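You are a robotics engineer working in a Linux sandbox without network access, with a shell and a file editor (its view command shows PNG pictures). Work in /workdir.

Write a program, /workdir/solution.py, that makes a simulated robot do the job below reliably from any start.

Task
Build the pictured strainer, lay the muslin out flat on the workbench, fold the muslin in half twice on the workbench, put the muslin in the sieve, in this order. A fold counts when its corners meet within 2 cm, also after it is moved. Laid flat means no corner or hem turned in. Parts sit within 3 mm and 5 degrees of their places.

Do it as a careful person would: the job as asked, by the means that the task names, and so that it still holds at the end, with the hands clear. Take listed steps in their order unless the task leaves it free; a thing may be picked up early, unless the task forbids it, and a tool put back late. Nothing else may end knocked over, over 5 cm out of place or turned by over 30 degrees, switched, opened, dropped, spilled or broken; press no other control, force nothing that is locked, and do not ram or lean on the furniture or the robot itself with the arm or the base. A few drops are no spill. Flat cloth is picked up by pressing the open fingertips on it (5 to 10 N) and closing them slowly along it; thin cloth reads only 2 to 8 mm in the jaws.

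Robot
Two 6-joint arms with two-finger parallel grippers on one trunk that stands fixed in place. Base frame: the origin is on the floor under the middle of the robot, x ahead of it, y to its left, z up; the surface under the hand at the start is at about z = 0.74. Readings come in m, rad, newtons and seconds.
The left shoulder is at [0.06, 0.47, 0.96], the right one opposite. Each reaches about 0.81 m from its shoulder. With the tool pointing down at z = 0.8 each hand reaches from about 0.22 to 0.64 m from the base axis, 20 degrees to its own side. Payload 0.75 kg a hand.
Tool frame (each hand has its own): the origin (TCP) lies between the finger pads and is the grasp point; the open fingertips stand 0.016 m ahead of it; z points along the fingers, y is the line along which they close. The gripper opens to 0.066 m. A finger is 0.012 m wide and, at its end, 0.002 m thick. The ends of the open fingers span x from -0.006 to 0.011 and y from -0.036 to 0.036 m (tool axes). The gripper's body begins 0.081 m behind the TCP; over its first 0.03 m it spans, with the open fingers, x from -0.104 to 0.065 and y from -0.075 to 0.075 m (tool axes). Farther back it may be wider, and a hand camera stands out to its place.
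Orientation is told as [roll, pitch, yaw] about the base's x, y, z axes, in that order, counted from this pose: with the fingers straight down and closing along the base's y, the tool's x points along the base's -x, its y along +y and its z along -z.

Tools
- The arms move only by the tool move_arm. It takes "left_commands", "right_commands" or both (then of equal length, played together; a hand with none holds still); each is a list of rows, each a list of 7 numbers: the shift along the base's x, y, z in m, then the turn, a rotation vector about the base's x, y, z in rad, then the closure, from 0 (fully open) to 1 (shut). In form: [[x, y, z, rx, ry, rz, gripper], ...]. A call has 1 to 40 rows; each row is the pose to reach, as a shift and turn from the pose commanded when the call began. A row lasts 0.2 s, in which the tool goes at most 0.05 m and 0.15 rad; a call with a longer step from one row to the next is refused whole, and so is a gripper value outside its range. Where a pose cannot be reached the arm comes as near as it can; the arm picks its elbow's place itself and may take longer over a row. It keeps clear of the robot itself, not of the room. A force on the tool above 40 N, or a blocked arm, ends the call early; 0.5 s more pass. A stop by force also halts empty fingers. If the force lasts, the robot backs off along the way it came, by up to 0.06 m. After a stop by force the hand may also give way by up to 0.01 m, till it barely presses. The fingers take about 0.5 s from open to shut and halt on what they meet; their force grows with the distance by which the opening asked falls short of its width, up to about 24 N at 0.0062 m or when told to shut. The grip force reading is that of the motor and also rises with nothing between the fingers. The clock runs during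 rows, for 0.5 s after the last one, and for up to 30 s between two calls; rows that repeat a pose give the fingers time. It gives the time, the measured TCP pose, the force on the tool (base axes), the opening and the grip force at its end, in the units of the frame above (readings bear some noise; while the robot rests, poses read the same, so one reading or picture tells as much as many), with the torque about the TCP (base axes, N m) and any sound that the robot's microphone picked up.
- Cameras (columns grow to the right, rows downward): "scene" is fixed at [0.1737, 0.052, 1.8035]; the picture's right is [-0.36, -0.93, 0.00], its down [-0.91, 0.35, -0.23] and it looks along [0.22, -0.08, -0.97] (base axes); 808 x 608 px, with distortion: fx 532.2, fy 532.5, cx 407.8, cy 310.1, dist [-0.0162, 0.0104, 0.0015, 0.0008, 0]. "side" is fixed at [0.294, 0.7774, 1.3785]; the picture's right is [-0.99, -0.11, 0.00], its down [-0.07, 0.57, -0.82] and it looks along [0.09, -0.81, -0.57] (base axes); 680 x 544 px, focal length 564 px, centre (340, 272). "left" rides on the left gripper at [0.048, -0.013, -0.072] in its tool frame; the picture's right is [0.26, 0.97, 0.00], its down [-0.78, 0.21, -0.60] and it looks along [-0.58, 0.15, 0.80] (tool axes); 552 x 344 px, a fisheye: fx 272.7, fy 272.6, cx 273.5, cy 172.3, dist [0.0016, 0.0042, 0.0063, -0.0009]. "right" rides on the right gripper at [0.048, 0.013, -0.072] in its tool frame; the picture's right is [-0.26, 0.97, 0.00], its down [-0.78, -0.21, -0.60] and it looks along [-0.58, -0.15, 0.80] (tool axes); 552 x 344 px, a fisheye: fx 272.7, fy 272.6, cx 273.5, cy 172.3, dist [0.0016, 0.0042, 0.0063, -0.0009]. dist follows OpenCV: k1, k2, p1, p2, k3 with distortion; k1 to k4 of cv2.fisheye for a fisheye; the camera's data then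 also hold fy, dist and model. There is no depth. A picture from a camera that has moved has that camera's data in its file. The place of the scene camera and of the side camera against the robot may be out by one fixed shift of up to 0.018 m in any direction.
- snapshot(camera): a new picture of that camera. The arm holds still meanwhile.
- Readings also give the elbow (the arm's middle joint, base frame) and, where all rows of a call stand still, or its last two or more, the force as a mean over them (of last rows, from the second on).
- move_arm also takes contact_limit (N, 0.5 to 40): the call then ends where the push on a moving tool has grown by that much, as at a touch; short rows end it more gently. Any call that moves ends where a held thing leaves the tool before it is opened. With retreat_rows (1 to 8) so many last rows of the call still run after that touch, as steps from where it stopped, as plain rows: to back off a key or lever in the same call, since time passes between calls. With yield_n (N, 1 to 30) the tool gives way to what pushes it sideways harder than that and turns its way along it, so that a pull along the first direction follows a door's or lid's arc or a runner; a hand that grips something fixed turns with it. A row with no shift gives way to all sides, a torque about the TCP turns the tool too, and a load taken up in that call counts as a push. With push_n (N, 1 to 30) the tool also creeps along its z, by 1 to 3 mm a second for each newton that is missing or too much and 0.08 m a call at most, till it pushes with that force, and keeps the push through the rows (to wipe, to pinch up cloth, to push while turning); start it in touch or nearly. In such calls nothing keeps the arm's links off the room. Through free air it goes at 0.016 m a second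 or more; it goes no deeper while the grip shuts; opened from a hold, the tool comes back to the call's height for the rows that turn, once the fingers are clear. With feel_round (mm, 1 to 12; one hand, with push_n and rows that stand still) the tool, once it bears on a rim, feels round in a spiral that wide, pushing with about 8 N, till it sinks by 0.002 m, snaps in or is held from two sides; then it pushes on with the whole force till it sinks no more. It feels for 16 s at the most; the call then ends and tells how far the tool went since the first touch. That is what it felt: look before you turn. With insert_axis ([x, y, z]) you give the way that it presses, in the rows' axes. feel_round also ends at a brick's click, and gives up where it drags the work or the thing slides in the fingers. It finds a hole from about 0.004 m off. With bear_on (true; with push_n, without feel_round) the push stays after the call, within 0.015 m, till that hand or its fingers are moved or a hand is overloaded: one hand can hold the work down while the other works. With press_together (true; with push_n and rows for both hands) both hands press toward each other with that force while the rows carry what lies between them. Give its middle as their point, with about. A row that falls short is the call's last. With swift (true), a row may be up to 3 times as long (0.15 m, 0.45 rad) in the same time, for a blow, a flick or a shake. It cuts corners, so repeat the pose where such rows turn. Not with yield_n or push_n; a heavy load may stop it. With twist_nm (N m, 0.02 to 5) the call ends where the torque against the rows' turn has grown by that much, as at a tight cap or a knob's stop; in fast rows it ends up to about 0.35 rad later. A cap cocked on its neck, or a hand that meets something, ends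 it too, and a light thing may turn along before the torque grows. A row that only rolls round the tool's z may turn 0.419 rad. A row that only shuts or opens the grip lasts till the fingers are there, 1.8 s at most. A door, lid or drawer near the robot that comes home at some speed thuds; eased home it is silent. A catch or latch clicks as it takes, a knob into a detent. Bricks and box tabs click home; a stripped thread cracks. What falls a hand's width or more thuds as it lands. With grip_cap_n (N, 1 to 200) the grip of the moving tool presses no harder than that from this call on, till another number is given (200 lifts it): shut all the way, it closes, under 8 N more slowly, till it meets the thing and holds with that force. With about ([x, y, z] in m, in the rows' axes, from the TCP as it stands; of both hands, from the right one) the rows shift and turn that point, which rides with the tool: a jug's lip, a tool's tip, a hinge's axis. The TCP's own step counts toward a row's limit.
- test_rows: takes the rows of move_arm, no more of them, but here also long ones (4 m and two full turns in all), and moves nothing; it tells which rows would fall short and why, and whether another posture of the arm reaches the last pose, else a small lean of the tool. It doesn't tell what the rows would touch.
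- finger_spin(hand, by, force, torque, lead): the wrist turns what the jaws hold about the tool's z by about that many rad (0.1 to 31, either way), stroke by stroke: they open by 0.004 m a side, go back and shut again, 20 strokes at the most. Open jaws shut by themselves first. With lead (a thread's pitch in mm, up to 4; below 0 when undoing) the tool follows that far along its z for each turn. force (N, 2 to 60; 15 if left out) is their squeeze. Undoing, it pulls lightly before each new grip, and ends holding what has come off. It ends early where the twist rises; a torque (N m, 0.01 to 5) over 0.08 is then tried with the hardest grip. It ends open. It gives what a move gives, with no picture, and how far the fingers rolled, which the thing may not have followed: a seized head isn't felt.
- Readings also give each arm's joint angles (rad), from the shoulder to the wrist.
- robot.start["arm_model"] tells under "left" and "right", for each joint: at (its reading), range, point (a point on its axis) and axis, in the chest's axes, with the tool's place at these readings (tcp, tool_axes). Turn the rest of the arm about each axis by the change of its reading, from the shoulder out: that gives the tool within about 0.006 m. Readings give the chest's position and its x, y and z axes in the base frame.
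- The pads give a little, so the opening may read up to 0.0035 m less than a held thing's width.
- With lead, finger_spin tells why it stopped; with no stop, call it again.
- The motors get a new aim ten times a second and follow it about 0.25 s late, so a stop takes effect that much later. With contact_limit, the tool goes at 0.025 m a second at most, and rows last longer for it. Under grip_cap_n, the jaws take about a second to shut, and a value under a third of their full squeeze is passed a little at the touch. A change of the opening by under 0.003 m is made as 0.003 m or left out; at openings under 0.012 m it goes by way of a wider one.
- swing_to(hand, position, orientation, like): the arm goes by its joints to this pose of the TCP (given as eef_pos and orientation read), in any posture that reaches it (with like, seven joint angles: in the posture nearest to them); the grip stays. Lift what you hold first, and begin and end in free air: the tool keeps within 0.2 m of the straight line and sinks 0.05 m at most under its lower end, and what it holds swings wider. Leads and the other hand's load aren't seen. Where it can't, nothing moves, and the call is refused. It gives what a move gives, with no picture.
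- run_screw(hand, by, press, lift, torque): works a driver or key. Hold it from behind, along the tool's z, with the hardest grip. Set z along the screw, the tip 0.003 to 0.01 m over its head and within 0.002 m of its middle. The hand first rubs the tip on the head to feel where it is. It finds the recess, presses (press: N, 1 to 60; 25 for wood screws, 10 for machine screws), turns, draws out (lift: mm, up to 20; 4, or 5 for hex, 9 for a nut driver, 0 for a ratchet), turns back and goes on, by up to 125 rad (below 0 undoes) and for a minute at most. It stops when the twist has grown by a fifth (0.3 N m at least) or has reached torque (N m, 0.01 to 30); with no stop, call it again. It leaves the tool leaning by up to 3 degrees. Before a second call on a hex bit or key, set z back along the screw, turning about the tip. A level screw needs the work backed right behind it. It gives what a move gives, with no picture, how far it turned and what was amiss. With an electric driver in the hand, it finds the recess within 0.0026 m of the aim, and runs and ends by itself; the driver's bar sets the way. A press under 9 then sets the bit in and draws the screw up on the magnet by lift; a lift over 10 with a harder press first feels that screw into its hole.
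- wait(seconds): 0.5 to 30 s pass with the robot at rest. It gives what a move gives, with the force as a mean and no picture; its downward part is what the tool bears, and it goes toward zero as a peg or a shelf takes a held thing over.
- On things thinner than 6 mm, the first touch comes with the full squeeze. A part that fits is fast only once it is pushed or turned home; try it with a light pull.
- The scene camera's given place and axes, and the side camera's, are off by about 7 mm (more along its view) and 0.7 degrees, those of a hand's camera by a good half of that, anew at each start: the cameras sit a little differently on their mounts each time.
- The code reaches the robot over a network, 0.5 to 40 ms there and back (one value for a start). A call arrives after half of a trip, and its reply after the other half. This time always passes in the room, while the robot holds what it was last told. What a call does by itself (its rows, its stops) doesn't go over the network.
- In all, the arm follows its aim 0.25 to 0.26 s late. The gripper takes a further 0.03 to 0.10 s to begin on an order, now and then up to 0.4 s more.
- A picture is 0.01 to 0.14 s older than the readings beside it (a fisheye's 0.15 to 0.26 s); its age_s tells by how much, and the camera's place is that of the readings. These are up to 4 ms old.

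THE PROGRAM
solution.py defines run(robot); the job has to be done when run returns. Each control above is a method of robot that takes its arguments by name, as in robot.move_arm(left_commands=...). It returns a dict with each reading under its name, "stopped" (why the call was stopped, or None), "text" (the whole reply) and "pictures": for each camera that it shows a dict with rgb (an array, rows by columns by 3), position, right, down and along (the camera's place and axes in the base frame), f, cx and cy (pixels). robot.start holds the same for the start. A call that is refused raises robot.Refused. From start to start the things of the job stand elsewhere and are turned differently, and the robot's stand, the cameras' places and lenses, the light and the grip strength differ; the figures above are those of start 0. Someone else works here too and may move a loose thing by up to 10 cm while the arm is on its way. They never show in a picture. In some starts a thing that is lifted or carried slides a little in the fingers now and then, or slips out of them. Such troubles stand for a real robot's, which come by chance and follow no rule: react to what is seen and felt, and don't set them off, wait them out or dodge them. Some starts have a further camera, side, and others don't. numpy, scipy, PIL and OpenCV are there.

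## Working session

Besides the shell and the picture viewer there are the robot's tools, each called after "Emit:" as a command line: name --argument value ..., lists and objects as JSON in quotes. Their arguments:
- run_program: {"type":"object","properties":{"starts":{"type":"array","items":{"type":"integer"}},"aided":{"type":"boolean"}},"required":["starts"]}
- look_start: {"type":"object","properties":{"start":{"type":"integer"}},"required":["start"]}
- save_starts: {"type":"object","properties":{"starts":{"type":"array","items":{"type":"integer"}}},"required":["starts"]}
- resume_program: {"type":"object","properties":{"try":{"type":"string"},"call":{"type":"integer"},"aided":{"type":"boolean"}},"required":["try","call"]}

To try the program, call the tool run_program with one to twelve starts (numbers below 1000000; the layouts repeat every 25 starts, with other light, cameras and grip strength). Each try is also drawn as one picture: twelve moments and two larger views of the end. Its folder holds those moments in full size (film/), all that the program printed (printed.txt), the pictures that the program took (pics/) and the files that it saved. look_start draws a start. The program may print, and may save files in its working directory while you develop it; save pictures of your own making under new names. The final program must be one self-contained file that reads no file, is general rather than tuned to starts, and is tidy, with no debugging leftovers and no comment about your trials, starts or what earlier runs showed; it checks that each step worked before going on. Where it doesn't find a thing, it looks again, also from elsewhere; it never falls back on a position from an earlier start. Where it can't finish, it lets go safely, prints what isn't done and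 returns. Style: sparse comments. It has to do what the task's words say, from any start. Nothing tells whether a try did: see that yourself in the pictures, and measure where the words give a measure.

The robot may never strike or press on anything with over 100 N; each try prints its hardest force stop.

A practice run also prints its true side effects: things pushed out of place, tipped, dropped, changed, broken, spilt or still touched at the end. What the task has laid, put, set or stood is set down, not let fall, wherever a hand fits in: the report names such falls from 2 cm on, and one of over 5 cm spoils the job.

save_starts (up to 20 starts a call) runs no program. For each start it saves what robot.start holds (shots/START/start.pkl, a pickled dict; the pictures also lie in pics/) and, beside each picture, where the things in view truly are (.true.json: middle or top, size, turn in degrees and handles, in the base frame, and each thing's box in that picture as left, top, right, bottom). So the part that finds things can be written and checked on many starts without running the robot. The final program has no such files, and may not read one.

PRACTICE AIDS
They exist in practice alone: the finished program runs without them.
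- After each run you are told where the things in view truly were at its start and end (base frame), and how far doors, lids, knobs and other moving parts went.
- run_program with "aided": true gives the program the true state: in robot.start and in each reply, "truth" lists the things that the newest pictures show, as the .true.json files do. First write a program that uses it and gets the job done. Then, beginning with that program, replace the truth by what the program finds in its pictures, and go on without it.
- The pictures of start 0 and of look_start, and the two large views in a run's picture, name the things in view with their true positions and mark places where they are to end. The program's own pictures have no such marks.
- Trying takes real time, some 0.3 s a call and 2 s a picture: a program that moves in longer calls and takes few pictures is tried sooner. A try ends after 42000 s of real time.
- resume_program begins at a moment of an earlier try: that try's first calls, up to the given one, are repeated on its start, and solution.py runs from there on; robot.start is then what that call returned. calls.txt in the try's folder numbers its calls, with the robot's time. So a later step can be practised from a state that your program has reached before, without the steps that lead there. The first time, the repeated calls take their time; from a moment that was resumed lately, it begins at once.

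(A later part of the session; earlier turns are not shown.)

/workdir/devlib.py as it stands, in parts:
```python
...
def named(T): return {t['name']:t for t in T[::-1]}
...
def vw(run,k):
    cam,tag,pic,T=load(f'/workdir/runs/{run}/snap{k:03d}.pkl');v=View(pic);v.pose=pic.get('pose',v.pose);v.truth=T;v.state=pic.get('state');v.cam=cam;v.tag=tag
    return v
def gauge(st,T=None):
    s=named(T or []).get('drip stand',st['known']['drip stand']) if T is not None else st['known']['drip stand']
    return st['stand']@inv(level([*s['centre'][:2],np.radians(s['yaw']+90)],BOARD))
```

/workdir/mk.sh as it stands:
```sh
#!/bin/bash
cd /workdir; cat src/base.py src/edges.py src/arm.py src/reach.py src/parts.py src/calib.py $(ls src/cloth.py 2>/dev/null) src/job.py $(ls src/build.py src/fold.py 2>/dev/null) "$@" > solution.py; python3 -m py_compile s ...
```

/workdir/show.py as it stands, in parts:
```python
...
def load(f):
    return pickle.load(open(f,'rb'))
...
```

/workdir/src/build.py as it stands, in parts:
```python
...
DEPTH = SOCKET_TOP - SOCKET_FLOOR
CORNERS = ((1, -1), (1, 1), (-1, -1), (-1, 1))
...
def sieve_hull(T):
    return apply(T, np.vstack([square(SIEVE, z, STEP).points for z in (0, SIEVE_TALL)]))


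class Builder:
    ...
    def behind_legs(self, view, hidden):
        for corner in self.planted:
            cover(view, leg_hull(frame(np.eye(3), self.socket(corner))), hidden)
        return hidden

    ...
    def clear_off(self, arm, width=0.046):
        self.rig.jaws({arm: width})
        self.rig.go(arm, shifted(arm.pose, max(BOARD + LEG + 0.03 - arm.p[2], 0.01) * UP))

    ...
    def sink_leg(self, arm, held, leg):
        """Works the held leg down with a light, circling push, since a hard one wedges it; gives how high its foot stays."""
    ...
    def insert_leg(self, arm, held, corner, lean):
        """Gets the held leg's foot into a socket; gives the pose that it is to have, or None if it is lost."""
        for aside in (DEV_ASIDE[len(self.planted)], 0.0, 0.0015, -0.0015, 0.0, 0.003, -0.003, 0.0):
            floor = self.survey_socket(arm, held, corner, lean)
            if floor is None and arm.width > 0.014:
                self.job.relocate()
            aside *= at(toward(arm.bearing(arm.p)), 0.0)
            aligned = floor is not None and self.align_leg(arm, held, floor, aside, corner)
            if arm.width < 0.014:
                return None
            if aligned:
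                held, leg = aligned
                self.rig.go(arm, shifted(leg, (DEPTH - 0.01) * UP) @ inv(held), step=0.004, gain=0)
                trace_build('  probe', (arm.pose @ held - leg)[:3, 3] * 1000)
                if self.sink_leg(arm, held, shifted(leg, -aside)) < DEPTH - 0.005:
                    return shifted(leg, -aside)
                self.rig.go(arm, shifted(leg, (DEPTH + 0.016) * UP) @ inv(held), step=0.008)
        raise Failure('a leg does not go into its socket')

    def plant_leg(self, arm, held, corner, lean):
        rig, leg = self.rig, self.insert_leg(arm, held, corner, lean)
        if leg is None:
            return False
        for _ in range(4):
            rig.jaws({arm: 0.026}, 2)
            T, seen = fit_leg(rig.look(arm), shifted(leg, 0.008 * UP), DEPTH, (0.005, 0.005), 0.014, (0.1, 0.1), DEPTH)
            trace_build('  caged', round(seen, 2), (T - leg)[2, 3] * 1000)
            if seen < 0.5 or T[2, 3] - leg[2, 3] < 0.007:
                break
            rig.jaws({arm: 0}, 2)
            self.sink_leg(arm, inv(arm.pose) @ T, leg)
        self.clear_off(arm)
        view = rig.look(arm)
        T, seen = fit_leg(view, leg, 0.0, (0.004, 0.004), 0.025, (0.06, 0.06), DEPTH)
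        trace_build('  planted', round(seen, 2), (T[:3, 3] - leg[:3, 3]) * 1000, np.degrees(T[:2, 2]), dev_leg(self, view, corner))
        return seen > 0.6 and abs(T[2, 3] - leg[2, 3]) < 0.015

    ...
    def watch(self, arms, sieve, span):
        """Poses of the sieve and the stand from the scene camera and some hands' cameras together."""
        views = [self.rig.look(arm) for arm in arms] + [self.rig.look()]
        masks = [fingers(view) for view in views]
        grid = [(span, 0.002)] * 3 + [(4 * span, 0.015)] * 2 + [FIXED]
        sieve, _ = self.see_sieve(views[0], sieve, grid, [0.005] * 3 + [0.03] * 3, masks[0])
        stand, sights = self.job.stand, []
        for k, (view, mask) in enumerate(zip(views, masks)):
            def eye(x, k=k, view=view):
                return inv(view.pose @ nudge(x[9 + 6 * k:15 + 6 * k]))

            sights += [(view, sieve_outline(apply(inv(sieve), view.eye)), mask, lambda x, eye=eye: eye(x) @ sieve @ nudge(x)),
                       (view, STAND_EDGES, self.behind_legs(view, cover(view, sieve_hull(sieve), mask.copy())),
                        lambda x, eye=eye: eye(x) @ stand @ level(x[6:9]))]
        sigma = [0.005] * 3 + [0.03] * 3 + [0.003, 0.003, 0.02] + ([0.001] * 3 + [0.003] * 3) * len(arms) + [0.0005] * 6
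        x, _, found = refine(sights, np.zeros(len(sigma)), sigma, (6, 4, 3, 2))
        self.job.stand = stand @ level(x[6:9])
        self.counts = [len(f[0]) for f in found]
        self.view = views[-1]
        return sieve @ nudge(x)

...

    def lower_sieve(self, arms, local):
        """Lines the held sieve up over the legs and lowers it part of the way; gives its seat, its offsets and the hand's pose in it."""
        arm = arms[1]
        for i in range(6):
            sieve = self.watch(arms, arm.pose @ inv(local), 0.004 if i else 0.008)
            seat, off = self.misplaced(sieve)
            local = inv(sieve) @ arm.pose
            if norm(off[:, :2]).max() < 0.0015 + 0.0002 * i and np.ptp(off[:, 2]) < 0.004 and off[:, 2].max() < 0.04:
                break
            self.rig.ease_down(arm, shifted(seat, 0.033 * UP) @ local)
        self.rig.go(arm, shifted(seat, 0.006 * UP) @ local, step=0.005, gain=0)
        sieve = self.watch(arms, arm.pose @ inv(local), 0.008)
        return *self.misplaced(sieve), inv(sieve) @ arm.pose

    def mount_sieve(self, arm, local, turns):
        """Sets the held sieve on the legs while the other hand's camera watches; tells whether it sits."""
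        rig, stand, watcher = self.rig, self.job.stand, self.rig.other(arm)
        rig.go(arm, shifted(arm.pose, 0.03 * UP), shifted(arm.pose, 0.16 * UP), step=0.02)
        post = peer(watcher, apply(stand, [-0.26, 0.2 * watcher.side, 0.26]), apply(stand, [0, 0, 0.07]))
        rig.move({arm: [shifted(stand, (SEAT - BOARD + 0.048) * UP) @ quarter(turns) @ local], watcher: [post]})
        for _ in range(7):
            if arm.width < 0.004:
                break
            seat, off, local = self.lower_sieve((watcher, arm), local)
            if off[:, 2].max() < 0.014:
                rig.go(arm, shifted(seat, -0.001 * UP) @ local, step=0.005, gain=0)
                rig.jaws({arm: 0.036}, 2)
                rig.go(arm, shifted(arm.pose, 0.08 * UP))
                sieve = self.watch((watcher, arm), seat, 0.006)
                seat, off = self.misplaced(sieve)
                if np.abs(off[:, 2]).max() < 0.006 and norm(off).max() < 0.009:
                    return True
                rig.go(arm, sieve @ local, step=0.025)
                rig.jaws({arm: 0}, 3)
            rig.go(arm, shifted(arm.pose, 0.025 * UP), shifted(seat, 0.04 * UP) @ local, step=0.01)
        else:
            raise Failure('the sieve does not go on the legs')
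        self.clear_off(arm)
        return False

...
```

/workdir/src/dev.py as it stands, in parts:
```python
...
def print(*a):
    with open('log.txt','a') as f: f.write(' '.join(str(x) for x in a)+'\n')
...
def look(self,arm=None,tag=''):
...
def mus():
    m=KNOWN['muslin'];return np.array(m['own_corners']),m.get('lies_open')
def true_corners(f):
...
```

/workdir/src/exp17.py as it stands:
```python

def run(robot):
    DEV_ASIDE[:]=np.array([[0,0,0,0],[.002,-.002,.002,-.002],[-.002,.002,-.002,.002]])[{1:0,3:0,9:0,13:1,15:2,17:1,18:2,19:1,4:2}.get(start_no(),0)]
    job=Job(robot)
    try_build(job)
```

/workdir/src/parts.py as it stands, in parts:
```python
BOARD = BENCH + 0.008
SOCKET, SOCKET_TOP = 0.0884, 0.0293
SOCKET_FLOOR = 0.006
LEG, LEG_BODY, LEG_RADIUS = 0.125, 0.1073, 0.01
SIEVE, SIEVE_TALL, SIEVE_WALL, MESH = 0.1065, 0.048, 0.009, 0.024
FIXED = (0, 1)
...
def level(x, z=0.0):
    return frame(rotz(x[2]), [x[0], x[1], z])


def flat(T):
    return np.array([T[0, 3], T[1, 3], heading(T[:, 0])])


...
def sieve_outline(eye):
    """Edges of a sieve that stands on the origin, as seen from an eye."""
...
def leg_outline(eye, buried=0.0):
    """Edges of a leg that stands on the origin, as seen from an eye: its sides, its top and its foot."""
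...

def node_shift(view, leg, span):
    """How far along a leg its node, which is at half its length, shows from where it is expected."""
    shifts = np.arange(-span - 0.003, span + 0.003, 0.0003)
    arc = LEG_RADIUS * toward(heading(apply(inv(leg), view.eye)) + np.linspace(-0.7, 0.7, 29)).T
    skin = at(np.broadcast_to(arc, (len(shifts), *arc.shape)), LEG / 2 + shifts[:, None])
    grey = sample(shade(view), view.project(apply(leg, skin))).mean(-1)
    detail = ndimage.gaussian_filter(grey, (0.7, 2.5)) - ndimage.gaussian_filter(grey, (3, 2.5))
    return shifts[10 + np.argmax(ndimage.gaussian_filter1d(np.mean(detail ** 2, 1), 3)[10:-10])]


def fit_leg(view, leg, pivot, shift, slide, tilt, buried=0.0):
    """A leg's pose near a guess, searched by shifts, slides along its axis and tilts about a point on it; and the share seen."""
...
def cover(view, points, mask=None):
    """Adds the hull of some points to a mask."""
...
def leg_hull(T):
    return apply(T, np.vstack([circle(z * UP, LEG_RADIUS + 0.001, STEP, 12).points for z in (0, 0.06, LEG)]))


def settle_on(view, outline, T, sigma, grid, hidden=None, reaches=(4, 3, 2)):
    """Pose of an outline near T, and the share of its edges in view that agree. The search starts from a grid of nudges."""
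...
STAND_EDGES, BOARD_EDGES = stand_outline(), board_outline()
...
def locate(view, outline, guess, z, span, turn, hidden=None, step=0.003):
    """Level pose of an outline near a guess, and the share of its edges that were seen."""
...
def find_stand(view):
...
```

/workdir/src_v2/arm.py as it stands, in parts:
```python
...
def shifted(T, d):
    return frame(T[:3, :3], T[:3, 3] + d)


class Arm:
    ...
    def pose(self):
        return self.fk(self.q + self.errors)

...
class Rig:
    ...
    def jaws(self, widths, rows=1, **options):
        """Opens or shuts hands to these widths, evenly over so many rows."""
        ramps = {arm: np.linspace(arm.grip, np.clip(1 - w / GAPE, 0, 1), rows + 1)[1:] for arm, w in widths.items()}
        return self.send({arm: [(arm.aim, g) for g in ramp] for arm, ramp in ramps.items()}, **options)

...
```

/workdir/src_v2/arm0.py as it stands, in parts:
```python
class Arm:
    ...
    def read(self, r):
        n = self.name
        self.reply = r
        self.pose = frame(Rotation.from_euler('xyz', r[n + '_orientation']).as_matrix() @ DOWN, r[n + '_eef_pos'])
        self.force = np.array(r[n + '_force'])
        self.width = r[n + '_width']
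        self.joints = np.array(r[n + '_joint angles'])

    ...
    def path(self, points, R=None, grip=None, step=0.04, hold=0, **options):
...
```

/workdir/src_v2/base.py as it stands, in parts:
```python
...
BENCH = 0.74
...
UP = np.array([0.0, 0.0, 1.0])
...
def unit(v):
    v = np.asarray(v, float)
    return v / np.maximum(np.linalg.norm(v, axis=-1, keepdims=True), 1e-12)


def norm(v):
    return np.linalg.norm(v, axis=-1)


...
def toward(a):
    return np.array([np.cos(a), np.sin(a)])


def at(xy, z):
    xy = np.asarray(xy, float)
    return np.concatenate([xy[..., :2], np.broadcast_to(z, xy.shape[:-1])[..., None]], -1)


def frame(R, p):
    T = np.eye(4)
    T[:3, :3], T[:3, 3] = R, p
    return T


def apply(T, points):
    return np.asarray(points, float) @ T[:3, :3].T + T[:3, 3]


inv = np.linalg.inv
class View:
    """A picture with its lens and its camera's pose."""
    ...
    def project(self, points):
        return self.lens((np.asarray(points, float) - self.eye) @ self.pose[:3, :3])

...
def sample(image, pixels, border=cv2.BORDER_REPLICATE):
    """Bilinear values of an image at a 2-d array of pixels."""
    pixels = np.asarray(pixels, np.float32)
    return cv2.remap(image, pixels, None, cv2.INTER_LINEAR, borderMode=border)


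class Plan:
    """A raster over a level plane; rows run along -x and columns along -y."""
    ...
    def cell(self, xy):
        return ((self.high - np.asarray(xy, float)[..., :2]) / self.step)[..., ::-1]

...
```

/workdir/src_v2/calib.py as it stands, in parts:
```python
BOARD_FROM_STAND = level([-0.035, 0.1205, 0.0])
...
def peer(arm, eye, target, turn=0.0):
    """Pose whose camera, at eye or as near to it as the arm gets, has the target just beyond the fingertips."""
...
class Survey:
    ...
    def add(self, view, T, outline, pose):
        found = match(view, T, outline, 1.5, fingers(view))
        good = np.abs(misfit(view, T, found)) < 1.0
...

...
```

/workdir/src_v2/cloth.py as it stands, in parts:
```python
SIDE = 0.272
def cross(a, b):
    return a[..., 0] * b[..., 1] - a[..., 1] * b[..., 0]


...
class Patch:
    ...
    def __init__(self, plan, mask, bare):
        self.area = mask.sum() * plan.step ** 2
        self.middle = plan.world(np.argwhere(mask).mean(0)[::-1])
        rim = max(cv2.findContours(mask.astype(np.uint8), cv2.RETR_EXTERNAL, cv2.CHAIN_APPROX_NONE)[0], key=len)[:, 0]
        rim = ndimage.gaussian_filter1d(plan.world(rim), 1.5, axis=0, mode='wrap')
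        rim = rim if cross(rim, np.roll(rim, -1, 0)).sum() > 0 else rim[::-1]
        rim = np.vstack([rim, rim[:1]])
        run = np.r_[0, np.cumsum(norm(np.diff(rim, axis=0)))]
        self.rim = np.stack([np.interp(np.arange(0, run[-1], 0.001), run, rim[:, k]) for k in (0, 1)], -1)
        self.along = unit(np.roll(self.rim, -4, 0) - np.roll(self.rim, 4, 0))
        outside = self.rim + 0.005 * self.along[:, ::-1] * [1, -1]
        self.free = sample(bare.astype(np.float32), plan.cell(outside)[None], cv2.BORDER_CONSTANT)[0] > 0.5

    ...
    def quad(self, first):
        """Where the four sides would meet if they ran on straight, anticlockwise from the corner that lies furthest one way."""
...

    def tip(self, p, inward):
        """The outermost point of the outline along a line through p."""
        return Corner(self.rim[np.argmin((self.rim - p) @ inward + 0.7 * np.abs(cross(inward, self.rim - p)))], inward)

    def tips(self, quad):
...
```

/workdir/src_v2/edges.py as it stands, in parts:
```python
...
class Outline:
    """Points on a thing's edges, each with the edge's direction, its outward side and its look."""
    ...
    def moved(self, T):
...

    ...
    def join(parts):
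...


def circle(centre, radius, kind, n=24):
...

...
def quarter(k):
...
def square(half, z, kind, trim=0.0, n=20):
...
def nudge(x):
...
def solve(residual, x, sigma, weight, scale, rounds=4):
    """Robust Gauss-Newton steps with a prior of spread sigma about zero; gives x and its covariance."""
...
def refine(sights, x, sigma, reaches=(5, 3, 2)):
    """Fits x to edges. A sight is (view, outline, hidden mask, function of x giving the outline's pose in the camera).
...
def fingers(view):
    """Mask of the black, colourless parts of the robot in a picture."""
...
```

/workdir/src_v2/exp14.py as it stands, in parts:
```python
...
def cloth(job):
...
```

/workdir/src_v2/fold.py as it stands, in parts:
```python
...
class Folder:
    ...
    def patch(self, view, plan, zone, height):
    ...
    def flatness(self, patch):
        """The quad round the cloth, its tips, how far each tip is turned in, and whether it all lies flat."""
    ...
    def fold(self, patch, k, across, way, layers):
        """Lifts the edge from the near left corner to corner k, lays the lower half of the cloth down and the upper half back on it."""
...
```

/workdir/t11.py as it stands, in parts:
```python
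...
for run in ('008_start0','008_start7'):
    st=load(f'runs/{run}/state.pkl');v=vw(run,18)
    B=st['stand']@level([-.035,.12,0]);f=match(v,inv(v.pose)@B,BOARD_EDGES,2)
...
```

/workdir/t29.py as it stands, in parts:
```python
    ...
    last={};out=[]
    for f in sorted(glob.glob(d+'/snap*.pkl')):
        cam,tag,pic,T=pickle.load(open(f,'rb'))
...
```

```bash
cd /workdir && for s in 19; do grep "^sieve\|width" runs/030_start$s/build.txt;  grep watch runs/030_start$s/build.txt | sed -E 's/([0-9]\.[0-9])[0-9]+/\1/g; s/array//g; s/  +/ /g; s/ off//; s/, \[0.*//' | cut -c8-130 | tr -d "(),'" | head -20; done; grep -A12 "^corner (-1, 1)" runs/030_start4/build.txt | tail -7 | sed -E 's/([0-9]\.[0-9])[0-9]+/\1/g; s/array//g; s/  +/ /g' | cut -c1-150; grep -h caged runs/030_*/build.txt | awk '{printf "%s/%.0f ",$2,$3}'
cat > t30.py <<'E'
from devlib import *
import sys
ims=[]
for a in sys.argv[2:]:
    if '_' in a: run=a;continue
    j=int(a);v=vw(run,j);im=cv2.resize(v.rgb[...,::-1],(552,344));cv2.putText(im,a,(5,20),0,.7,(0,0,255),2);ims.append(im)
n=int(sys.argv[1]);ims+=[ims[0]*0]*(-len(ims)%n)
cv2.imwrite('v/a.png',np.vstack([np.hstack(ims[i:i+n]) for i in range(0,len(ims),n)]))
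E
```

```text
sieve 0.9472222222222222 left 0.08395297210072827 [0.    0.102 0.045] 0 211.7
  width 0.0086
77 [181 77 58 0 209 15] [ 0.1 7.3 46.6] [ 1.0 -0.5 -0.1] TRUE [ -3.9 2.1 183. ] 1 0.0
80 [189 74 44 0 228 31] [ 0.5 -2.5 33.2] [-0.2 -0.1 0.2] TRUE [ -4.2 -5.9 169. ] 0 0.0
83 [194 77 45 0 225 20] [ 0.7 -1.7 34.8] [-0.2 -0.0 0.1] TRUE [ -4.2 -4.9 171. ] 0 0.0
86 [186 57 49 0 222 34] [ 1.5 -1.3 32.3] [ 0.0 -0.1 0.1] TRUE [ -4.2 -4.9 168. ] 0 0.0
89 [188 71 45 0 219 21] [ 0.7 -0.3 34.9] [-0.3 -0.3 0.0] TRUE [ -4.1 -2.9 171. ] 0 0.0
92 [174 61 50 0 236 18] [ 2.8 -1.7 20.4] [-1.3 -0.2 -0.0] TRUE [ -2.2 -4.9 157. ] 1 -1.0
95 [180 66 45 0 216 24] [-3.8 1.5 37.3] [ 0.1 0.3 -0.0] TRUE [ -9.1 -1.7 173. ] 1 -1.0
98 [180 64 50 0 224 18] [-0.0 -1.0 29.8] [ 0.8 0.1 -0.2] TRUE [ -5.2 -4.8 166. ] 1 -1.0
101 [174 60 48 0 243 16] [ 1.4 -0.8 19.0] [-0.4 -0.2 -0.2] TRUE [ -4.1 -3.9 156. ] 1 -1.0
104 [194 70 39 0 225 23] [-1.9 1.0 39.5] [0.3 0.5 0.3] TRUE [ -6.1 -1.8 175. ] 1 0.0
107 [177 66 43 0 234 32] [ 0.6 0.5 33.6] [-0.3 -0.0 0.0] TRUE [ -5.1 -2.8 169. ] 0 0.0
110 [174 59 52 0 232 15] [ 2.6 -2.2 20.3] [-1.1 -0.2 -0.0 ] TRUE [ -2.1 -5.  157. ] 1 1.0
113 [185 75 60 0 220 18] [-3.8 1.8 39.7] [ 0.0 0.5 -0.0] TRUE [ -9.  -0.8 173. ] 1 1.0
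116 [185 68 50 0 223 17] [ 0.3 0.8 29.5] [ 0.5 0.0 -0.2] TRUE [ -5.1 -2.9 166. ] 1 0.0
119 [173 65 49 0 220 7] [ 1.8 -4.3 20.1] [-0.8 -0.2 -0.0] TRUE [ -1.1 -7.  156. ] 1 1.0
122 [189 73 59 0 181 21] [ 2.9 -1.2 40.7 ] [-0.1 -0.0 0.2] TRUE [ -3.1 -2.9 175. ] 0 1.0
125 [175 69 46 0 226 15] [-0.8 3.2 29.8 ] [0.5 0.2 0.0 ] TRUE [ -4.  0.1 166. ] 1 1.0
128 [195 70 55 0 225 26] [ 0.9 -1.7 36.0] [-0.1 -0.1 -0.3] TRUE [ -4.1 -4.9 172. ] 0 0.0
131 [190 75 53 0 220 22] [ 0.6 -1.0 35.7] [-0.2 -0.1 0.2 ] TRUE [ -4.1 -3.9 172. ] 0 1.0
134 [181 59 55 0 234 16] [ 3.2 -3.9 20.4] [-1.1 -0.2 0.0] TRUE [ -1.1 -7.  157. ] 1 1.0
 hover 57 0.8 0.8 off [ 0.4 -0.8 29.6] held [ 5.0 0.2 49.7] tilt [0.0 0.1] ('TRUE', ([ 0.8, -2.8, 27.5]), 0)
 hover 58 0.9 0.8 off [-0.5 -0.0 29.4] held [ 4.9 0.2 49.8] tilt [ 0.1 -0.0] ('TRUE', ([-0.1, -1.8, 27.5]), 1)
 probe [-0.2 -0.1 19.9]
 felt [ 2.0 -1.1 10.5]
 felt [ 4.0 -2.5 3.0]
 caged 0.8 13.9
 felt [11.9 -5.9 13.8 ]
0.95/2 0.97/1 0.89/13 0.98/2 0.94/2 0.96/3 0.96/-0 0.66/-2 0.86/2 0.97/-1 0.99/-1 0.97/-1 0.86/13 0.81/5 0.95/2 0.91/6 0.96/2 0.6/-5 0.96/-2 0.93/0 0.81/13 0.85/0 0.98/1 0.89/2 0.73/3 0.9/1 0.84/14 0.66/15 0.82/22 0.94/19 
```

```bash
cd /workdir && cat > t34.py <<'E'
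from devlib import *
import re,os
def trace_build(*a): pass
exec(open('src/build.py').read())
def cases():
  for d in sorted(glob.glob('runs/02[89]_*')+glob.glob('runs/030_*')):
    run=d.split('/')[1];ks=[int(l.split()[1]) for l in open(d+'/build.txt') if 'watch' in l]
    if not ks or run in('028_start1','028_start4'): continue
    st=pickle.load(open(d+'/state.pkl','rb'))
    r=max(k for k in range(ks[0]-12,ks[0]) if vw(run,k).tag=='relocate');v=vw(run,r)
    stand=max(locate(v,STAND_EDGES,flat(st['stand']),BOARD,.009,.06),find_stand(v),key=lambda f:f[1])[0]
    def legs(vs):
        for v in vs:
            L=[t['centre'] for t in v.truth if t['name']=='bamboo leg']
            if len(L)==4: return np.mean(L,0)
    L0=legs([v])
    for k in (ks[1],ks[2]):
        vs=[vw(run,j) for j in (k-2,k-1,k)]
        t=[t for v in vs for t in v.truth if t['name']=='sieve' and 'centre' in t][0]
        L=legs(vs);L=L0 if L is None else L
        rel=np.array(t['centre'])-L
        guess=level([*(stand[:2,3]+rel[:2]),np.radians(t['yaw'])],t['centre'][2]-.024)
        yield run,vs,stand,guess,rel[:2]
if not os.path.exists('w.pkl'): pickle.dump([(r,[dict(v.__dict__) for v in vs],s,g,rel) for r,vs,s,g,rel in cases()],open('w.pkl','wb'))
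def mkv(d):
    v=View.__new__(View);v.__dict__.update(d);return v
D=[(r,[mkv(v) for v in vs],s,g,rel) for r,vs,s,g,rel in pickle.load(open('w.pkl','rb'))]
def behind(view,stand,m):
    for c in CORNERS: cover(view,leg_hull(stand@frame(np.eye(3),[c[0]*SOCKET,c[1]*SOCKET,SOCKET_FLOOR])),m)
    return m
def legs_outline(eye):
    feet=[frame(np.eye(3),[a*SOCKET,b*SOCKET,SOCKET_FLOOR]) for a,b in CORNERS]
    return Outline.join([leg_outline(apply(inv(F),eye),0.04)[0].moved(F) for F in feet])
def watch(views,stand,sieve,cam=(.001,.003),ss=.003,legs=False,use=(0,1,2),base=True):
    views=[views[i] for i in use];masks=[fingers(v) for v in views];sights=[]
    grid=[(.006,.002)]*3+[(.024,.015)]*2+[FIXED]
    sieve,_=settle_on(views[0],sieve_outline(apply(inv(sieve),views[0].eye)),sieve,[.005]*3+[.03]*3,grid,masks[0],(6,4,3,2))
    for k,(view,mask) in enumerate(zip(views,masks)):
        def eye(x,k=k,view=view): return inv(view.pose@nudge(x[9+6*k:15+6*k]))
        m=cover(view,sieve_hull(sieve),mask.copy())
        sights+=[(view,sieve_outline(apply(inv(sieve),view.eye)),mask,lambda x,eye=eye:eye(x)@sieve@nudge(x))]
        if base: sights+=[(view,STAND_EDGES,behind(view,stand,m.copy()),lambda x,eye=eye:eye(x)@stand@level(x[6:9]))]
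        if legs and view.fisheye: sights+=[(view,legs_outline(apply(inv(stand),view.eye)),m,lambda x,eye=eye:eye(x)@stand@level(x[6:9]))]
    sigma=[.005]*3+[.03]*3+[ss,ss,.02]+sum([[cam[0]]*3+[cam[1]]*3 if v.fisheye else [.0005]*6 for v in views],[])
    x,_,found=refine(sights,np.zeros(len(sigma)),sigma,(6,4,3,2))
    return (sieve@nudge(x))[:2,3]-(stand@level(x[6:9]))[:2,3]
def test(**o):
    E=[]
    for r,vs,stand,g,rel in D:
        a=unit(stand[:2,3]-vs[0].eye[:2]);e=watch(vs,stand,g,**o)-rel;E.append([e@a,cross(a,e)])
    E=np.array(E)*1000;print(o,'mean',E.mean(0).round(1),'sd',E.std(0).round(1),'max',np.abs(E-E.mean(0)).max(0).round(1));return E
if __name__=='__main__':
    test();test(cam=(.003,.015));test(cam=(.003,.015),legs=True);test(cam=(.003,.015),legs=True,base=False);test(use=(2,),ss=1e-5);test(cam=(.003,.015),legs=True,use=(0,))
E
time python3 t34.py
```

```text
{} mean [2.1 0.2] sd [1.3 0.7] max [3.3 1.8]
{'cam': (0.003, 0.015)} mean [2.5 0.5] sd [1.6 0.9] max [5.4 2.5]
{'cam': (0.003, 0.015), 'legs': True} mean [2.1 0.5] sd [1.3 0.8] max [3.7 1.9]
{'cam': (0.003, 0.015), 'legs': True, 'base': False} mean [1.8 0.6] sd [1.1 1. ] max [2.8 3.9]
{'use': (2,), 'ss': 1e-05} mean [ 0.  -0.5] sd [1.4 1.7] max [4.8 7.7]
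{'cam': (0.003, 0.015), 'legs': True, 'use': (0,)} mean [3.9 0.5] sd [1.  0.9] max [2.6 2.3]
real	1m26.169s
user	1m25.577s
sys	0m0.956s
```

```bash
cd /workdir && cat > t35.py <<'E'
from t34 import *
import devlib
for s,w in ((.1055,.008),(.1055,.009),(.105,.009)):
    devlib.SIEVE=s;devlib.SIEVE_WALL=w;print(s,w)
    test(cam=(.003,.015),legs=True,use=(0,));E=test(cam=(.002,.008),legs=True)
print([(D[i][0],E[i].round(1).tolist()) for i in np.argsort(-norm(E-E.mean(0)))[:5]])
E
time python3 t35.py
```

```text
0.1055 0.008
{'cam': (0.003, 0.015), 'legs': True, 'use': (0,)} mean [2.6 0.5] sd [2.8 1. ] max [14.2  2.3]
{'cam': (0.002, 0.008), 'legs': True} mean [ 0.6 -0. ] sd [1.  0.8] max [2.8 1.7]
0.1055 0.009
{'cam': (0.003, 0.015), 'legs': True, 'use': (0,)} mean [2.1 0.5] sd [1.  0.9] max [2.5 2.5]
{'cam': (0.002, 0.008), 'legs': True} mean [ 0.7 -0.1] sd [1.1 0.7] max [2.9 1.7]
0.105 0.009
{'cam': (0.003, 0.015), 'legs': True, 'use': (0,)} mean [1.1 0.4] sd [1. 1.] max [2.4 2.6]
{'cam': (0.002, 0.008), 'legs': True} mean [ 0.1 -0.3] sd [1.1 0.8] max [3.1 1.9]
[('029_start15', [3.2, 1.5]), ('028_start8', [-2.9, 0.0]), ('029_start15', [2.5, 1.1]), ('028_start8', [-2.0, 0.3]), ('029_start1', [-1.8, -1.2])]
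real	1m21.185s
user	1m20.290s
sys	0m1.283s
```

```bash
cd /workdir && python3 - <<'E'
s=open('src/parts.py').read()
s=s.replace("SIEVE, SIEVE_TALL, SIEVE_WALL, MESH = 0.1065,","SIEVE, SIEVE_TALL, SIEVE_WALL, MESH = 0.1052,")
s=s.replace('''def node_shift(''','''def legs_outline(eye):
    """Sides of the four legs in a stand on the origin."""
    feet = [quarter(k) @ frame(np.eye(3), [SOCKET, SOCKET, SOCKET_FLOOR]) for k in range(4)]
    return Outline.join([leg_outline(apply(inv(T), eye), 0.04)[0].moved(T) for T in feet])


def node_shift(''')
open('src/parts.py','w').write(s)
s=open('src/build.py').read()
s=s.replace('''            sights += [(view, sieve_outline(apply(inv(sieve), view.eye)), mask, lambda x, eye=eye: eye(x) @ sieve @ nudge(x)),
                       (view, STAND_EDGES, self.behind_legs(view, cover(view, sieve_hull(sieve), mask.copy())),
                        lambda x, eye=eye: eye(x) @ stand @ level(x[6:9]))]
''','''            def base(x, eye=eye):
                return eye(x) @ stand @ level(x[6:9])

            under = cover(view, sieve_hull(sieve), mask.copy())
            sights += [(view, sieve_outline(apply(inv(sieve), view.eye)), mask, lambda x, eye=eye: eye(x) @ sieve @ nudge(x)),
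                       (view, STAND_EDGES, self.behind_legs(view, under.copy()), base)]
            if view.fisheye:
                sights.append((view, legs_outline(apply(inv(stand), view.eye)), under, base))
''').replace("([0.001] * 3 + [0.003] * 3) * len(arms)","([0.002] * 3 + [0.008] * 3) * len(arms)")
s=s.replace('''                if self.sink_leg(arm, held, shifted(leg, -aside)) < DEPTH - 0.005:
                    return shifted(leg, -aside)
''','''                height = self.sink_leg(arm, held, shifted(leg, -aside))
                if height < DEPTH - 0.005:
                    return shifted(leg, -aside), height
''').replace('''gives the pose that it is to have, or None if it is lost."""''','''gives the pose that it is to have and its height above that, or None if it is lost."""''')
s=s.replace('''        rig, leg = self.rig, self.insert_leg(arm, held, corner, lean)
        if leg is None:
            return False
        for _ in range(4):
            rig.jaws({arm: 0.026}, 2)
            T, seen = fit_leg(rig.look(arm), shifted(leg, 0.008 * UP), DEPTH, (0.005, 0.005), 0.014, (0.1, 0.1), DEPTH)
            trace_build('  caged', round(seen, 2), (T - leg)[2, 3] * 1000)
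            if seen < 0.5 or T[2, 3] - leg[2, 3] < 0.007:
                break
            rig.jaws({arm: 0}, 2)
            self.sink_leg(arm, inv(arm.pose) @ T, leg)
        self.clear_off(arm)
''','''        rig, inserted = self.rig, self.insert_leg(arm, held, corner, lean)
        if inserted is None:
            return False
        leg, height = inserted
        for k in range(3):
            rig.jaws({arm: 0.026}, 2)
            if height < 0.009 or k == 2:
                break
            T, seen = fit_leg(rig.look(arm), shifted(leg, height / 2 * UP), DEPTH, (0.005, 0.005), height / 2 + 0.004, (0.1, 0.1), DEPTH)
            trace_build('  caged', round(seen, 2), (T - leg)[2, 3] * 1000)
            if seen < 0.5 or T[2, 3] - leg[2, 3] < 0.007:
                break
            rig.jaws({arm: 0}, 2)
            height = self.sink_leg(arm, inv(arm.pose) @ T, leg)
        self.clear_off(arm)
''')
s=s.replace("def lower_sieve(self, arms, local):","def lower_sieve(self, arms, local, aside):")
s=s.replace('''            if norm(off[:, :2]).max() < 0.0015''','''            if norm((off - aside)[:, :2]).max() < 0.0015''')
s=s.replace("shifted(seat, 0.033 * UP) @ local","shifted(seat, aside + 0.033 * UP) @ local").replace("shifted(seat, 0.006 * UP) @ local","shifted(seat, aside + 0.006 * UP) @ local")
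s=s.replace('''        for _ in range(7):
            if arm.width < 0.004:
                break
            seat, off, local = self.lower_sieve((watcher, arm), local)''','''        for aside in (0.0, 0.0, 0.0025, -0.0025, 0.0, 0.0045, -0.0045, 0.0):
            if arm.width < 0.004:
                break
            seat, off, local = self.lower_sieve((watcher, arm), local, aside * at(unit((stand - post)[:2, 3]), 0.0))''')
s=s.replace('''        post = peer(watcher''','''        if arm.width < 0.004:
            self.clear_off(arm)
            return False
        post = peer(watcher''')
open('src/build.py','w').write(s)
E
./mk.sh src/dev.py src/exp17.py; grep -n "STOP" runs/030_start15/log.txt; grep -B1 -A3 "held thing" runs/030_start15/calls.txt | cut -c1-200 | head; python3 - <<'E'
from devlib import *
for k in range(60,85):
    v=vw('030_start15',k)
    if v.tag in('take_sieve','relocate'): print(k,v.tag,[(t['centre'],t['yaw']) for t in v.truth if t['name']=='sieve' and 'centre' in t],v.state['left']['pose'][:3,3])
E
grep width runs/030_start15/build.txt; cat src/exp16.py
```

```text
1:   STOP 225.1 mount_sieve<sieve<try_build< in row 4 (left hand): the held thing left th
72 relocate [([0.522, 0.253, 0.772], 98.0)] [0.221  0.5504 1.0967]
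73 take_sieve [([0.522, 0.253, 0.772], 98.0)] [0.221  0.5504 1.0967]
74 take_sieve [([0.522, 0.253, 0.772], 98.0)] [0.5056 0.3572 0.8964]
75 take_sieve [([0.522, 0.253, 0.772], 98.0)] [0.502  0.3572 0.825 ]
76 relocate [([0.52, 0.254, 0.772], 97.0)] [0.2205 0.5503 1.099 ]
77 take_sieve [([0.52, 0.254, 0.772], 97.0)] [0.2205 0.5503 1.099 ]
78 take_sieve [([0.52, 0.254, 0.772], 97.0)] [0.5032 0.3585 0.8925]
79 take_sieve [([0.52, 0.254, 0.772], 97.0)] [0.5008 0.3597 0.8237]
  width 0.0083
  width 0.0083

def put(T,xy,z=0.0): return shifted(T,at(xy-tip_of(T)[:2],z))
def plough(f,arm,a,b,lean):
    far=max((a,b),key=lambda p:norm(p-arm.shoulder[:2]));out=[]
    yaw=arm.bearing(far)
    w=Wish(at(far+0.02*unit(far-arm.shoulder[:2]),BENCH),yaw,lean*unit(b-a))
    y,t=yaw_and_tilt(f.hands.stances({arm:w})[arm])
    return [f.hands.stances({arm:Wish(at(p,BENCH),y,t)})[arm] for p in (a,b)]
def stroke(f,arm,a,b,N=0.0,h=0.0045):
    rig=f.rig;A,B=plough(f,arm,a,b,0.0 if N else 0.5);n=int(np.ceil(norm(b-a)/0.012));way=at(unit(b-a),0.0);g=1-0.014/GAPE
    f.visit({arm:shifted(A,0.04*UP-0.03*at(A[:2,2],0.0))},0.05,grip=0.0);rig.look(arm,'before')
    rig.move({arm:[shifted(A,0.03*UP),shifted(A,0.02*UP),shifted(A,h*UP)]},0.012,grip=g)
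    line=[between(A,B,k/n) for k in range(1,n+1)]
    if N: rig.play({arm:[A]*3+line+[B]},None,{arm:[0*UP,-N/2*UP,-N*UP]+[-N*UP+0.6*N*way]*n+[-N*UP]},dogged=True)
    else: rig.play({arm:[shifted(T,h*UP) for T in line]},dogged=True,gain=0)
    miss=mm([(arm.p-B[:3,3])@way,arm.p[2]-B[2,3]]);rig.look(arm,'stroked')
    rig.move({arm:[shifted(B,0.03*UP)]},0.015,dogged=True,gain=0)
    return miss
def ideal(f,patch):
    c=true_corners(f);best=None
    for i in range(4):
        a,b=c[i,:2],c[(i+1)%4,:2];e=unit(b-a);n=e[::-1]*[-1,1];n=n*np.sign(n@(patch.middle-a))
        for o in (a,b-.266*e):
            q=np.roll(np.array([o,o+.266*e,o+.266*(e+n),o+.266*n]),i,0)
            loc=(patch.rim-q.mean(0))@np.array([e,n]).T;d=np.abs(loc).max(1)-.136
            s=np.sum(np.abs(d)<.005)-2*np.sum(d>.008)
            if best is None or s>best[0]: best=s,q
    q=best[1]
    for _ in range(5):
        e,n=unit(q[1]-q[0]),unit(q[3]-q[0]);m=q.mean(0);loc=(patch.rim-m)@np.array([e,n]).T;k=np.abs(loc).argmax(1)
        nor=np.array([e,n])[k]*np.sign(loc[np.arange(len(k)),k])[:,None];d=np.abs(loc).max(1)-.136;w=np.where(d>0,1/(1+(d/.01)**2),1/(1+(d/.003)**2)**2)
        A=np.c_[nor,cross(patch.rim-m,nor)];x=np.linalg.solve(A.T@(A*w[:,None])+1e-3*np.eye(3),A.T@(w*d));q=m+x[:2]+(q-m)@spin(2,x[2])[:2,:2].T
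    o=[int(np.argmax(f.local(q)@d)) for d in ([-1,1],[-1,-1],[1,-1],[1,1])]
    q,c=q[o],c[o];d=norm(c[:,:2]-q);rim=np.array([norm(patch.rim-p[:2]).min() for p in c])
    kind=['ok' if d[k]<.013 else 'top' if c[k,2]>BENCH+.0045 and rim[k]>.005 else 'pleat' if rim[k]<=.007 and (patch.tip(q[k],unit(q.mean(0)-q[k])).p-c[k,:2])@unit(q[k]-q.mean(0))<.008 else 'top' if c[k,2]>BENCH+.0045 else 'under' for k in range(4)]
    return q,c,d,kind
def lay2(self):
    ends={self.left:self.home+0.02*self.ahead-0.012*self.leftward,self.right:self.home+0.02*self.ahead-(SIDE-0.014)*self.leftward}
    length=SIDE-0.018;self.lays+=1;rig=self.rig
    drag=max([0.0]+[d for d in np.arange(0,0.07,0.005) if norm(ends[self.left]+(length+d)*self.ahead-self.left.shoulder[:2])<0.8 and self.local(ends[self.left])[0]+length+d<self.FAR-0.03])
    ok=self.hoist({arm:p+(length+drag)*self.ahead for arm,p in ends.items()},length+0.025)
    for arm in ends: self.grips[arm].e=at(self.ahead,0.0)
    if not ok: return
    dev_hang(self,drag)
    if self.shake:
        d=-at(self.ahead,0.0)*0.11
        rig.play({a:[shifted(a.pose,d*s) for s in (1,1,0,0,1,0,1,0,0,0,0,0,0,0,0,0)] for a in ends},gain=0,swift=True);dev_hang(self,-1)
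    fast=(self.lays+start_no())%2
    if fast:
        self.draw(ends,self.ahead,[(0.55*length+0.4*drag,0.62*length),(0.04,0.05)],0.13,swift=True,gain=0)
        self.draw(ends,self.ahead,[(0.02,0.024),(0,0.012)])
    else: self.draw(ends,self.ahead,[(length+drag-0.01,length),(0.025,0.024),(0,0.012)])
    print('  laid','fast' if fast else 'slow',[self.holds(a) for a in ends])
Folder.lay=lay2
def flip(f,patch):
    tips=f.flatness(patch)[1];L,R=f.rig.arms
    if not f.can_pinch({L:tips[0],R:tips[3]},-f.leftward): print('  cannot flip');return f.spread(patch)
    if f.take({L:tips[0],R:tips[3]},-f.leftward):
        for a in (L,R): f.grips[a].square-=np.pi/2
        print('  FLIP');f.lay()
def run(robot):
    job=Job(robot);quick(job)
    f=Folder(job);f.follow=0.5;rig=job.rig;f.lays=0;f.shake=start_no() in (2,7,14,20)
    f.hands.obstacles=np.vstack([f.hands.obstacles,apply(f.bench,[[-0.161,w,z] for w in (-.03,.03,.09,.15) for z in np.arange(0.02,0.13,0.02)])])
    try:
        f.withdraw();strokes=0
        while rig.clock<230:
            patch=f.see('state')
            if patch.area<.6*SIDE**2:
                print('state',round(rig.clock),mus()[1],'#',len(LOG))
                f.spread(f.patch(rig.look(None,'x'),f.plan,f.zone,0.01));f.put_down();strokes=0;continue
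            q,c,d,kind=ideal(f,patch)
            print('state',round(rig.clock),mus()[1],*[f'{k}{mm(x)}z{mm(p[2]-BENCH)}' for k,x,p in zip(kind,d,c)],'#',len(LOG))
            todo=[k for k in np.argsort(-d) if kind[k] in('top','pleat')]
            if todo and strokes<4 and ('under' not in kind or kind[todo[0]]=='top' and strokes<2):
                k=todo[0];strokes+=1;inw=unit(q.mean(0)-q[k]);way=unit(c[k,:2]-q[k])
                if kind[k]=='top': m=stroke(f,f.right,c[k,:2]+0.012*way+0.018*inw,q[k]-0.012*way+0.018*inw)
                else: m=stroke(f,f.right,c[k,:2]+0.016*inw,q[k]+0.010*inw,3.0)
                print('  stroke',k,kind[k],m);f.withdraw(f.right)
            else:
                flip(f,patch);f.put_down();strokes=0
        patch=f.see('state');q,c,d,kind=ideal(f,patch)
        print('state',round(rig.clock),mus()[1],*[f'{k}{mm(x)}z{mm(p[2]-BENCH)}' for k,x,p in zip(kind,d,c)],'#',len(LOG))
    except Failure as e:
        import traceback;print('FAIL',e,f.hands.why,[x.name for x in traceback.extract_tb(e.__traceback__)])
```

```bash
cd /workdir
cat > t36.py <<'E'
from devlib import *
import os
def trace_build(*a): pass
exec(open('src/build.py').read());exec(open('src/fold.py').read())
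def folder(st):
    f=Folder.__new__(Folder);f.bench=st['board']@inv(BOARD_FROM_STAND);f.ahead,f.leftward=f.bench[:2,0],f.bench[:2,1]
    f.plan=Plan(f.bench[:2,3]+[-.34,-.66],f.bench[:2,3]+[.28,-.02],.001);u,w=f.local(f.plan.grid()).transpose(2,0,1)
    f.zone=(u>f.NEAR)&(u<f.FAR)&(w<f.EDGE)&(w>f.END);return f
def state_of(run):
    p=f'runs/{run}/state.pkl'
    return pickle.load(open(p if os.path.exists(p) else f'states/{run.split("start")[1]}.pkl','rb'))
def corners_of(v,st):
    m=named(v.truth).get('muslin')
    if not m: return None,None
    c=apply(gauge(st),m['own_corners']);c[:,2]=np.array(m['own_corners'])[:,2];return c,m.get('lies_open')
def states(pats,tags=('state',)):
    for d in sorted(sum([glob.glob('runs/'+p) for p in pats],[])):
        run=d.split('/')[1];st=state_of(run);f=folder(st)
        for s in sorted(glob.glob(d+'/snap*.pkl')):
            k=int(s[-7:-4]);v=vw(run,k)
            if v.tag in tags: yield (run,k,f,v,*corners_of(v,st))
if __name__=='__main__':
    rows=[]
    for run,k,f,v,c,op in states(['025*','026*','027*']):
        if c is None or op<.86: continue
        p=f.patch(v,f.plan,f.zone,.003);quad,tips,lack,ok=f.flatness(p)
        for i in range(4):
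            t=c[np.argmin(norm(c[:,:2]-quad[i]))];inw=tips[i].inward;g=np.mgrid[-.015:.055:.0007,-.035:.035:.0007]
            pts=quad[i]+g[0][...,None]*inw+g[1][...,None]*inw[::-1]*[-1,1];im=sample(v.rgb,v.project(at(pts,BENCH+.003)))[...,::-1].copy()
            d=t[:2]-quad[i];cv2.circle(im,(int((cross(inw,d)+.035)/.0007),int((d@inw+.015)/.0007)),2,(0,0,255),-1)
            cv2.putText(im,'%d %d z%d'%(lack[i]*1000,norm(d)*1000,(t[2]-BENCH)*1000),(0,10),0,.38,(0,0,0));rows.append((lack[i],im))
    rows=[r for r in sorted(rows,key=lambda r:r[0]) if .006<r[0]<.03];print(len(rows));ims=[r[1] for r in rows][::max(1,round(len(rows)/128))][:144];ims+=[ims[0]*0]*(-len(ims)%16)
    cv2.imwrite('v/a.png',np.vstack([np.hstack(ims[i:i+16]) for i in range(0,len(ims),16)]))
E
python3 t36.py
```

```text
107
```

View /workdir/v/a.png

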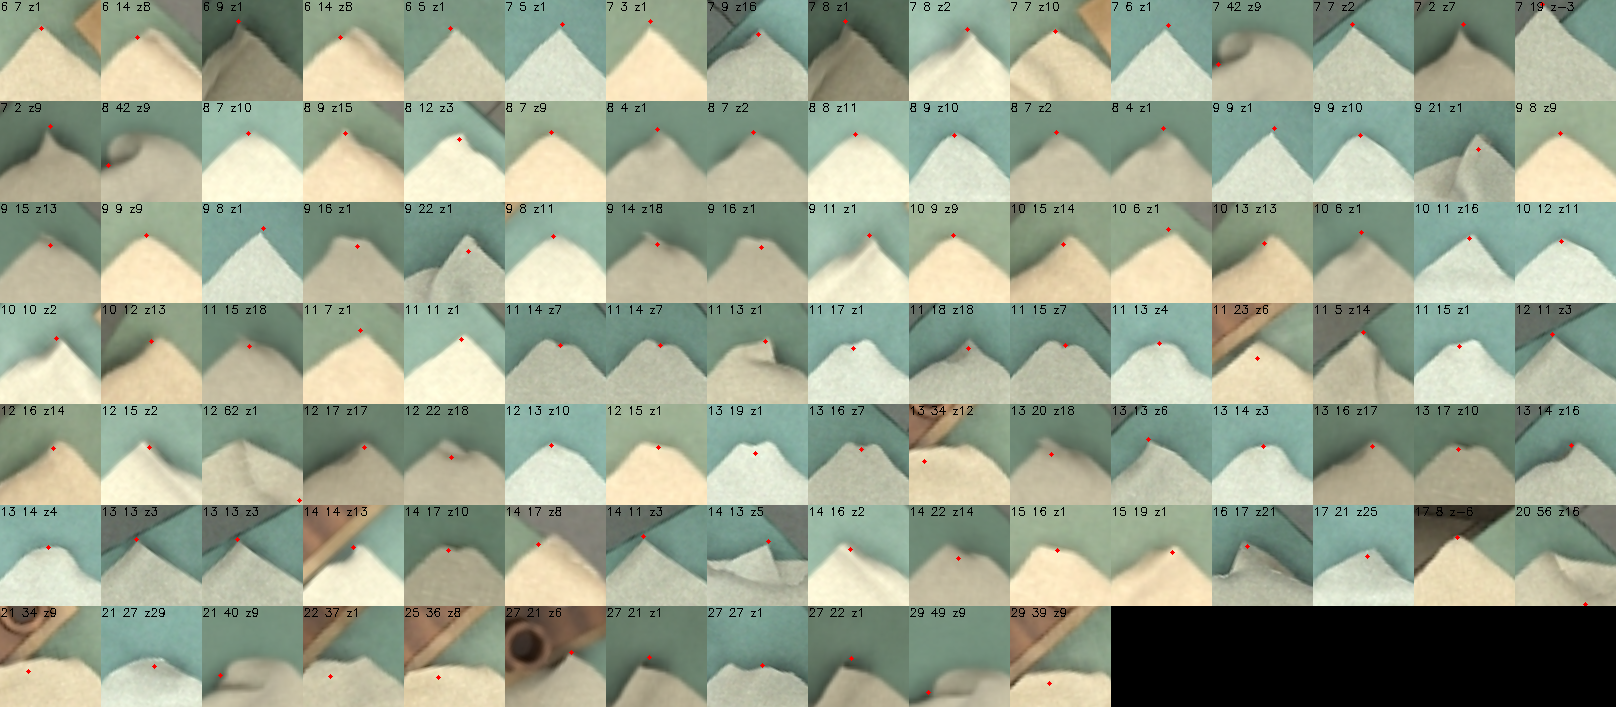

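```bash
cd /workdir && python3 - <<'E'
s=open('src/cloth.py').read()
s=s.replace('''        self.area = mask.sum() * plan.step ** 2
''','''        self.plan, self.mask, self.area = plan, mask.astype(np.float32), mask.sum() * plan.step ** 2
''')
s=s.replace('''    def tip(self, p, inward):''','''    def square(self, first):
        """The square that the cloth would fill if it lay flat, anticlockwise from the corner that lies furthest one way."""
        rim, out = self.rim[::3], self.along[::3, ::-1] * [1, -1]

        def place(axis):
            s = rim @ axis
            ends = s.min() + SIDE / 2, s.max() - SIDE / 2
            middles = np.arange(min(ends) - 0.02, max(ends) + 0.02, 0.002)
            beyond = np.abs(s - middles[:, None]) - SIDE / 2
            score = np.sum((np.abs(out @ axis) > 0.97) * np.exp(-(beyond / 0.004) ** 2) - (beyond > 0.007), 1)
            return score.max(), middles[np.argmax(score)] * axis

        angles = np.radians(np.arange(180))
        scores, middles = zip(*map(place, toward(angles).T))
        k = np.argmax(np.add(scores[:90], scores[90:]))
        middle, axes = middles[k] + middles[k + 90], SIDE / 2 * toward(angles[[k, k + 90]]).T

        def shape(x):
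            return np.array([[1 + x[3], x[5] + x[2]], [x[5] - x[2], 1 + x[4]]]) @ axes

        def beyond(x):
            return (np.abs((rim - middle - x[:2]) @ inv(shape(x))).max(1) - 1) * SIDE / 2

        x, _ = solve(beyond, np.zeros(6), [0.01, 0.01, 0.05, 0.01, 0.01, 0.006], np.full(len(rim), 8e3), 0.005)
        box = middle + x[:2] + np.array([[1, 1], [-1, 1], [-1, -1], [1, -1]]) @ shape(x)
        return np.roll(box, -np.argmax(box @ first), 0)

    def flaws(self, box):
        """For each corner of a box, the side of a square as large as what the cloth lacks or has too much in that quarter."""
        cells = np.stack(np.meshgrid(*[np.arange(-0.02, 0.5 * SIDE, 0.001)] * 2), -1)
        depth, out = cells.min(-1), []
        for k, p in enumerate(box):
            sides = box[[k - 1, k - 3]] - p
            filled = sample(self.mask, self.plan.cell(p + cells @ unit(sides)), cv2.BORDER_CONSTANT)
            wrong = (1 - filled) * (depth > 0.003 + 0.02 * cells.max(-1)) + filled * (depth < -0.005)
            out.append(0.001 * np.sqrt(np.sum(wrong * np.all(cells < norm(sides) / 2, -1))))
        return np.array(out)

    def tip(self, p, inward):''')
open('src/cloth.py','w').write(s)
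E
cat > t37.py <<'E'
from t36 import *
rows=[];tab=[]
for run,k,f,v,c,op in states(['025*','026*','027*']):
    if c is None or op<.7: continue
    p=f.patch(v,f.plan,f.zone,.003);q=p.square(f.leftward-f.ahead);fl=p.flaws(q)
    tab.append((op,round(p.area/SIDE**2,2),int(fl.max()*1000),int(norm(q-np.roll(q,1,0)).min()*1000)))
    for i in range(4):
        t=c[np.argmin(norm(c[:,:2]-q[i]))];rows.append((int(fl[i]*1000),int(norm(t[:2]-q[i]-.004*unit(q.mean(0)-q[i]))*1000)))
rows=sorted(set(rows))
for a in range(0,32,2): print(a,[t for f,t in rows if a<=f<a+2])
print(*[' '.join(map(str,t))+';' for t in sorted(set(tab)) if t[0]>.89])
E
python3 t37.py
```

```text
0 [0, 1, 2, 3, 4, 5, 6, 7, 8, 9, 18, 20, 24, 32, 0, 1, 3, 5, 7]
2 [4, 5, 6, 11, 1, 4, 5, 6, 7, 9]
4 [5, 6, 9, 6, 8, 10, 11, 16]
6 [5, 6, 8, 10, 11, 14, 2, 3, 5, 6, 7, 16, 35]
8 [6, 8, 12, 13, 15, 7, 8, 11, 12, 14, 19]
10 [4, 7, 8, 13, 14, 3, 7, 9, 12]
12 [3, 5, 7, 8, 9, 12, 13, 15, 18, 14, 19]
14 [9, 14, 16]
16 [15, 23, 11, 27]
18 [6, 8, 10, 14, 16, 34]
20 [13, 21, 22]
22 [4, 25, 33, 20, 43]
24 [14, 18, 32, 45, 49]
26 [4, 20, 15]
28 [10, 31, 52, 18, 19]
30 [31, 9]
0.9 0.92 32 269; 0.9 0.93 48 271; 0.9 0.95 54 270; 0.91 0.79 80 271; 0.92 0.89 71 271; 0.93 0.94 35 268; 0.93 0.95 43 271; 0.94 0.88 52 269; 0.94 0.96 17 269; 0.94 0.96 26 268; 0.94 0.96 28 268; 0.94 0.98 12 269; 0.94 0.99 42 272; 0.95 0.98 12 269; 0.95 0.98 13 269; 0.95 1.0 37 272; 0.96 0.92 61 270; 0.96 0.97 29 269; 0.96 0.98 9 268; 0.96 0.98 21 270; 0.96 0.99 12 270; 0.96 0.99 19 271; 0.96 1.01 7 271; 0.96 1.01 19 270; 0.96 1.02 11 273; 0.97 0.98 10 270; 0.97 0.99 4 270; 0.97 0.99 13 271; 0.97 0.99 14 271; 0.97 1.0 22 272; 0.97 1.01 12 272; 0.97 1.02 6 272; 0.97 1.02 11 273; 0.97 1.02 12 273; 0.98 0.99 5 268; 0.98 1.03 11 272; 0.98 1.04 6 274; 0.98 1.04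 9 274; 0.99 1.01 5 272;
```

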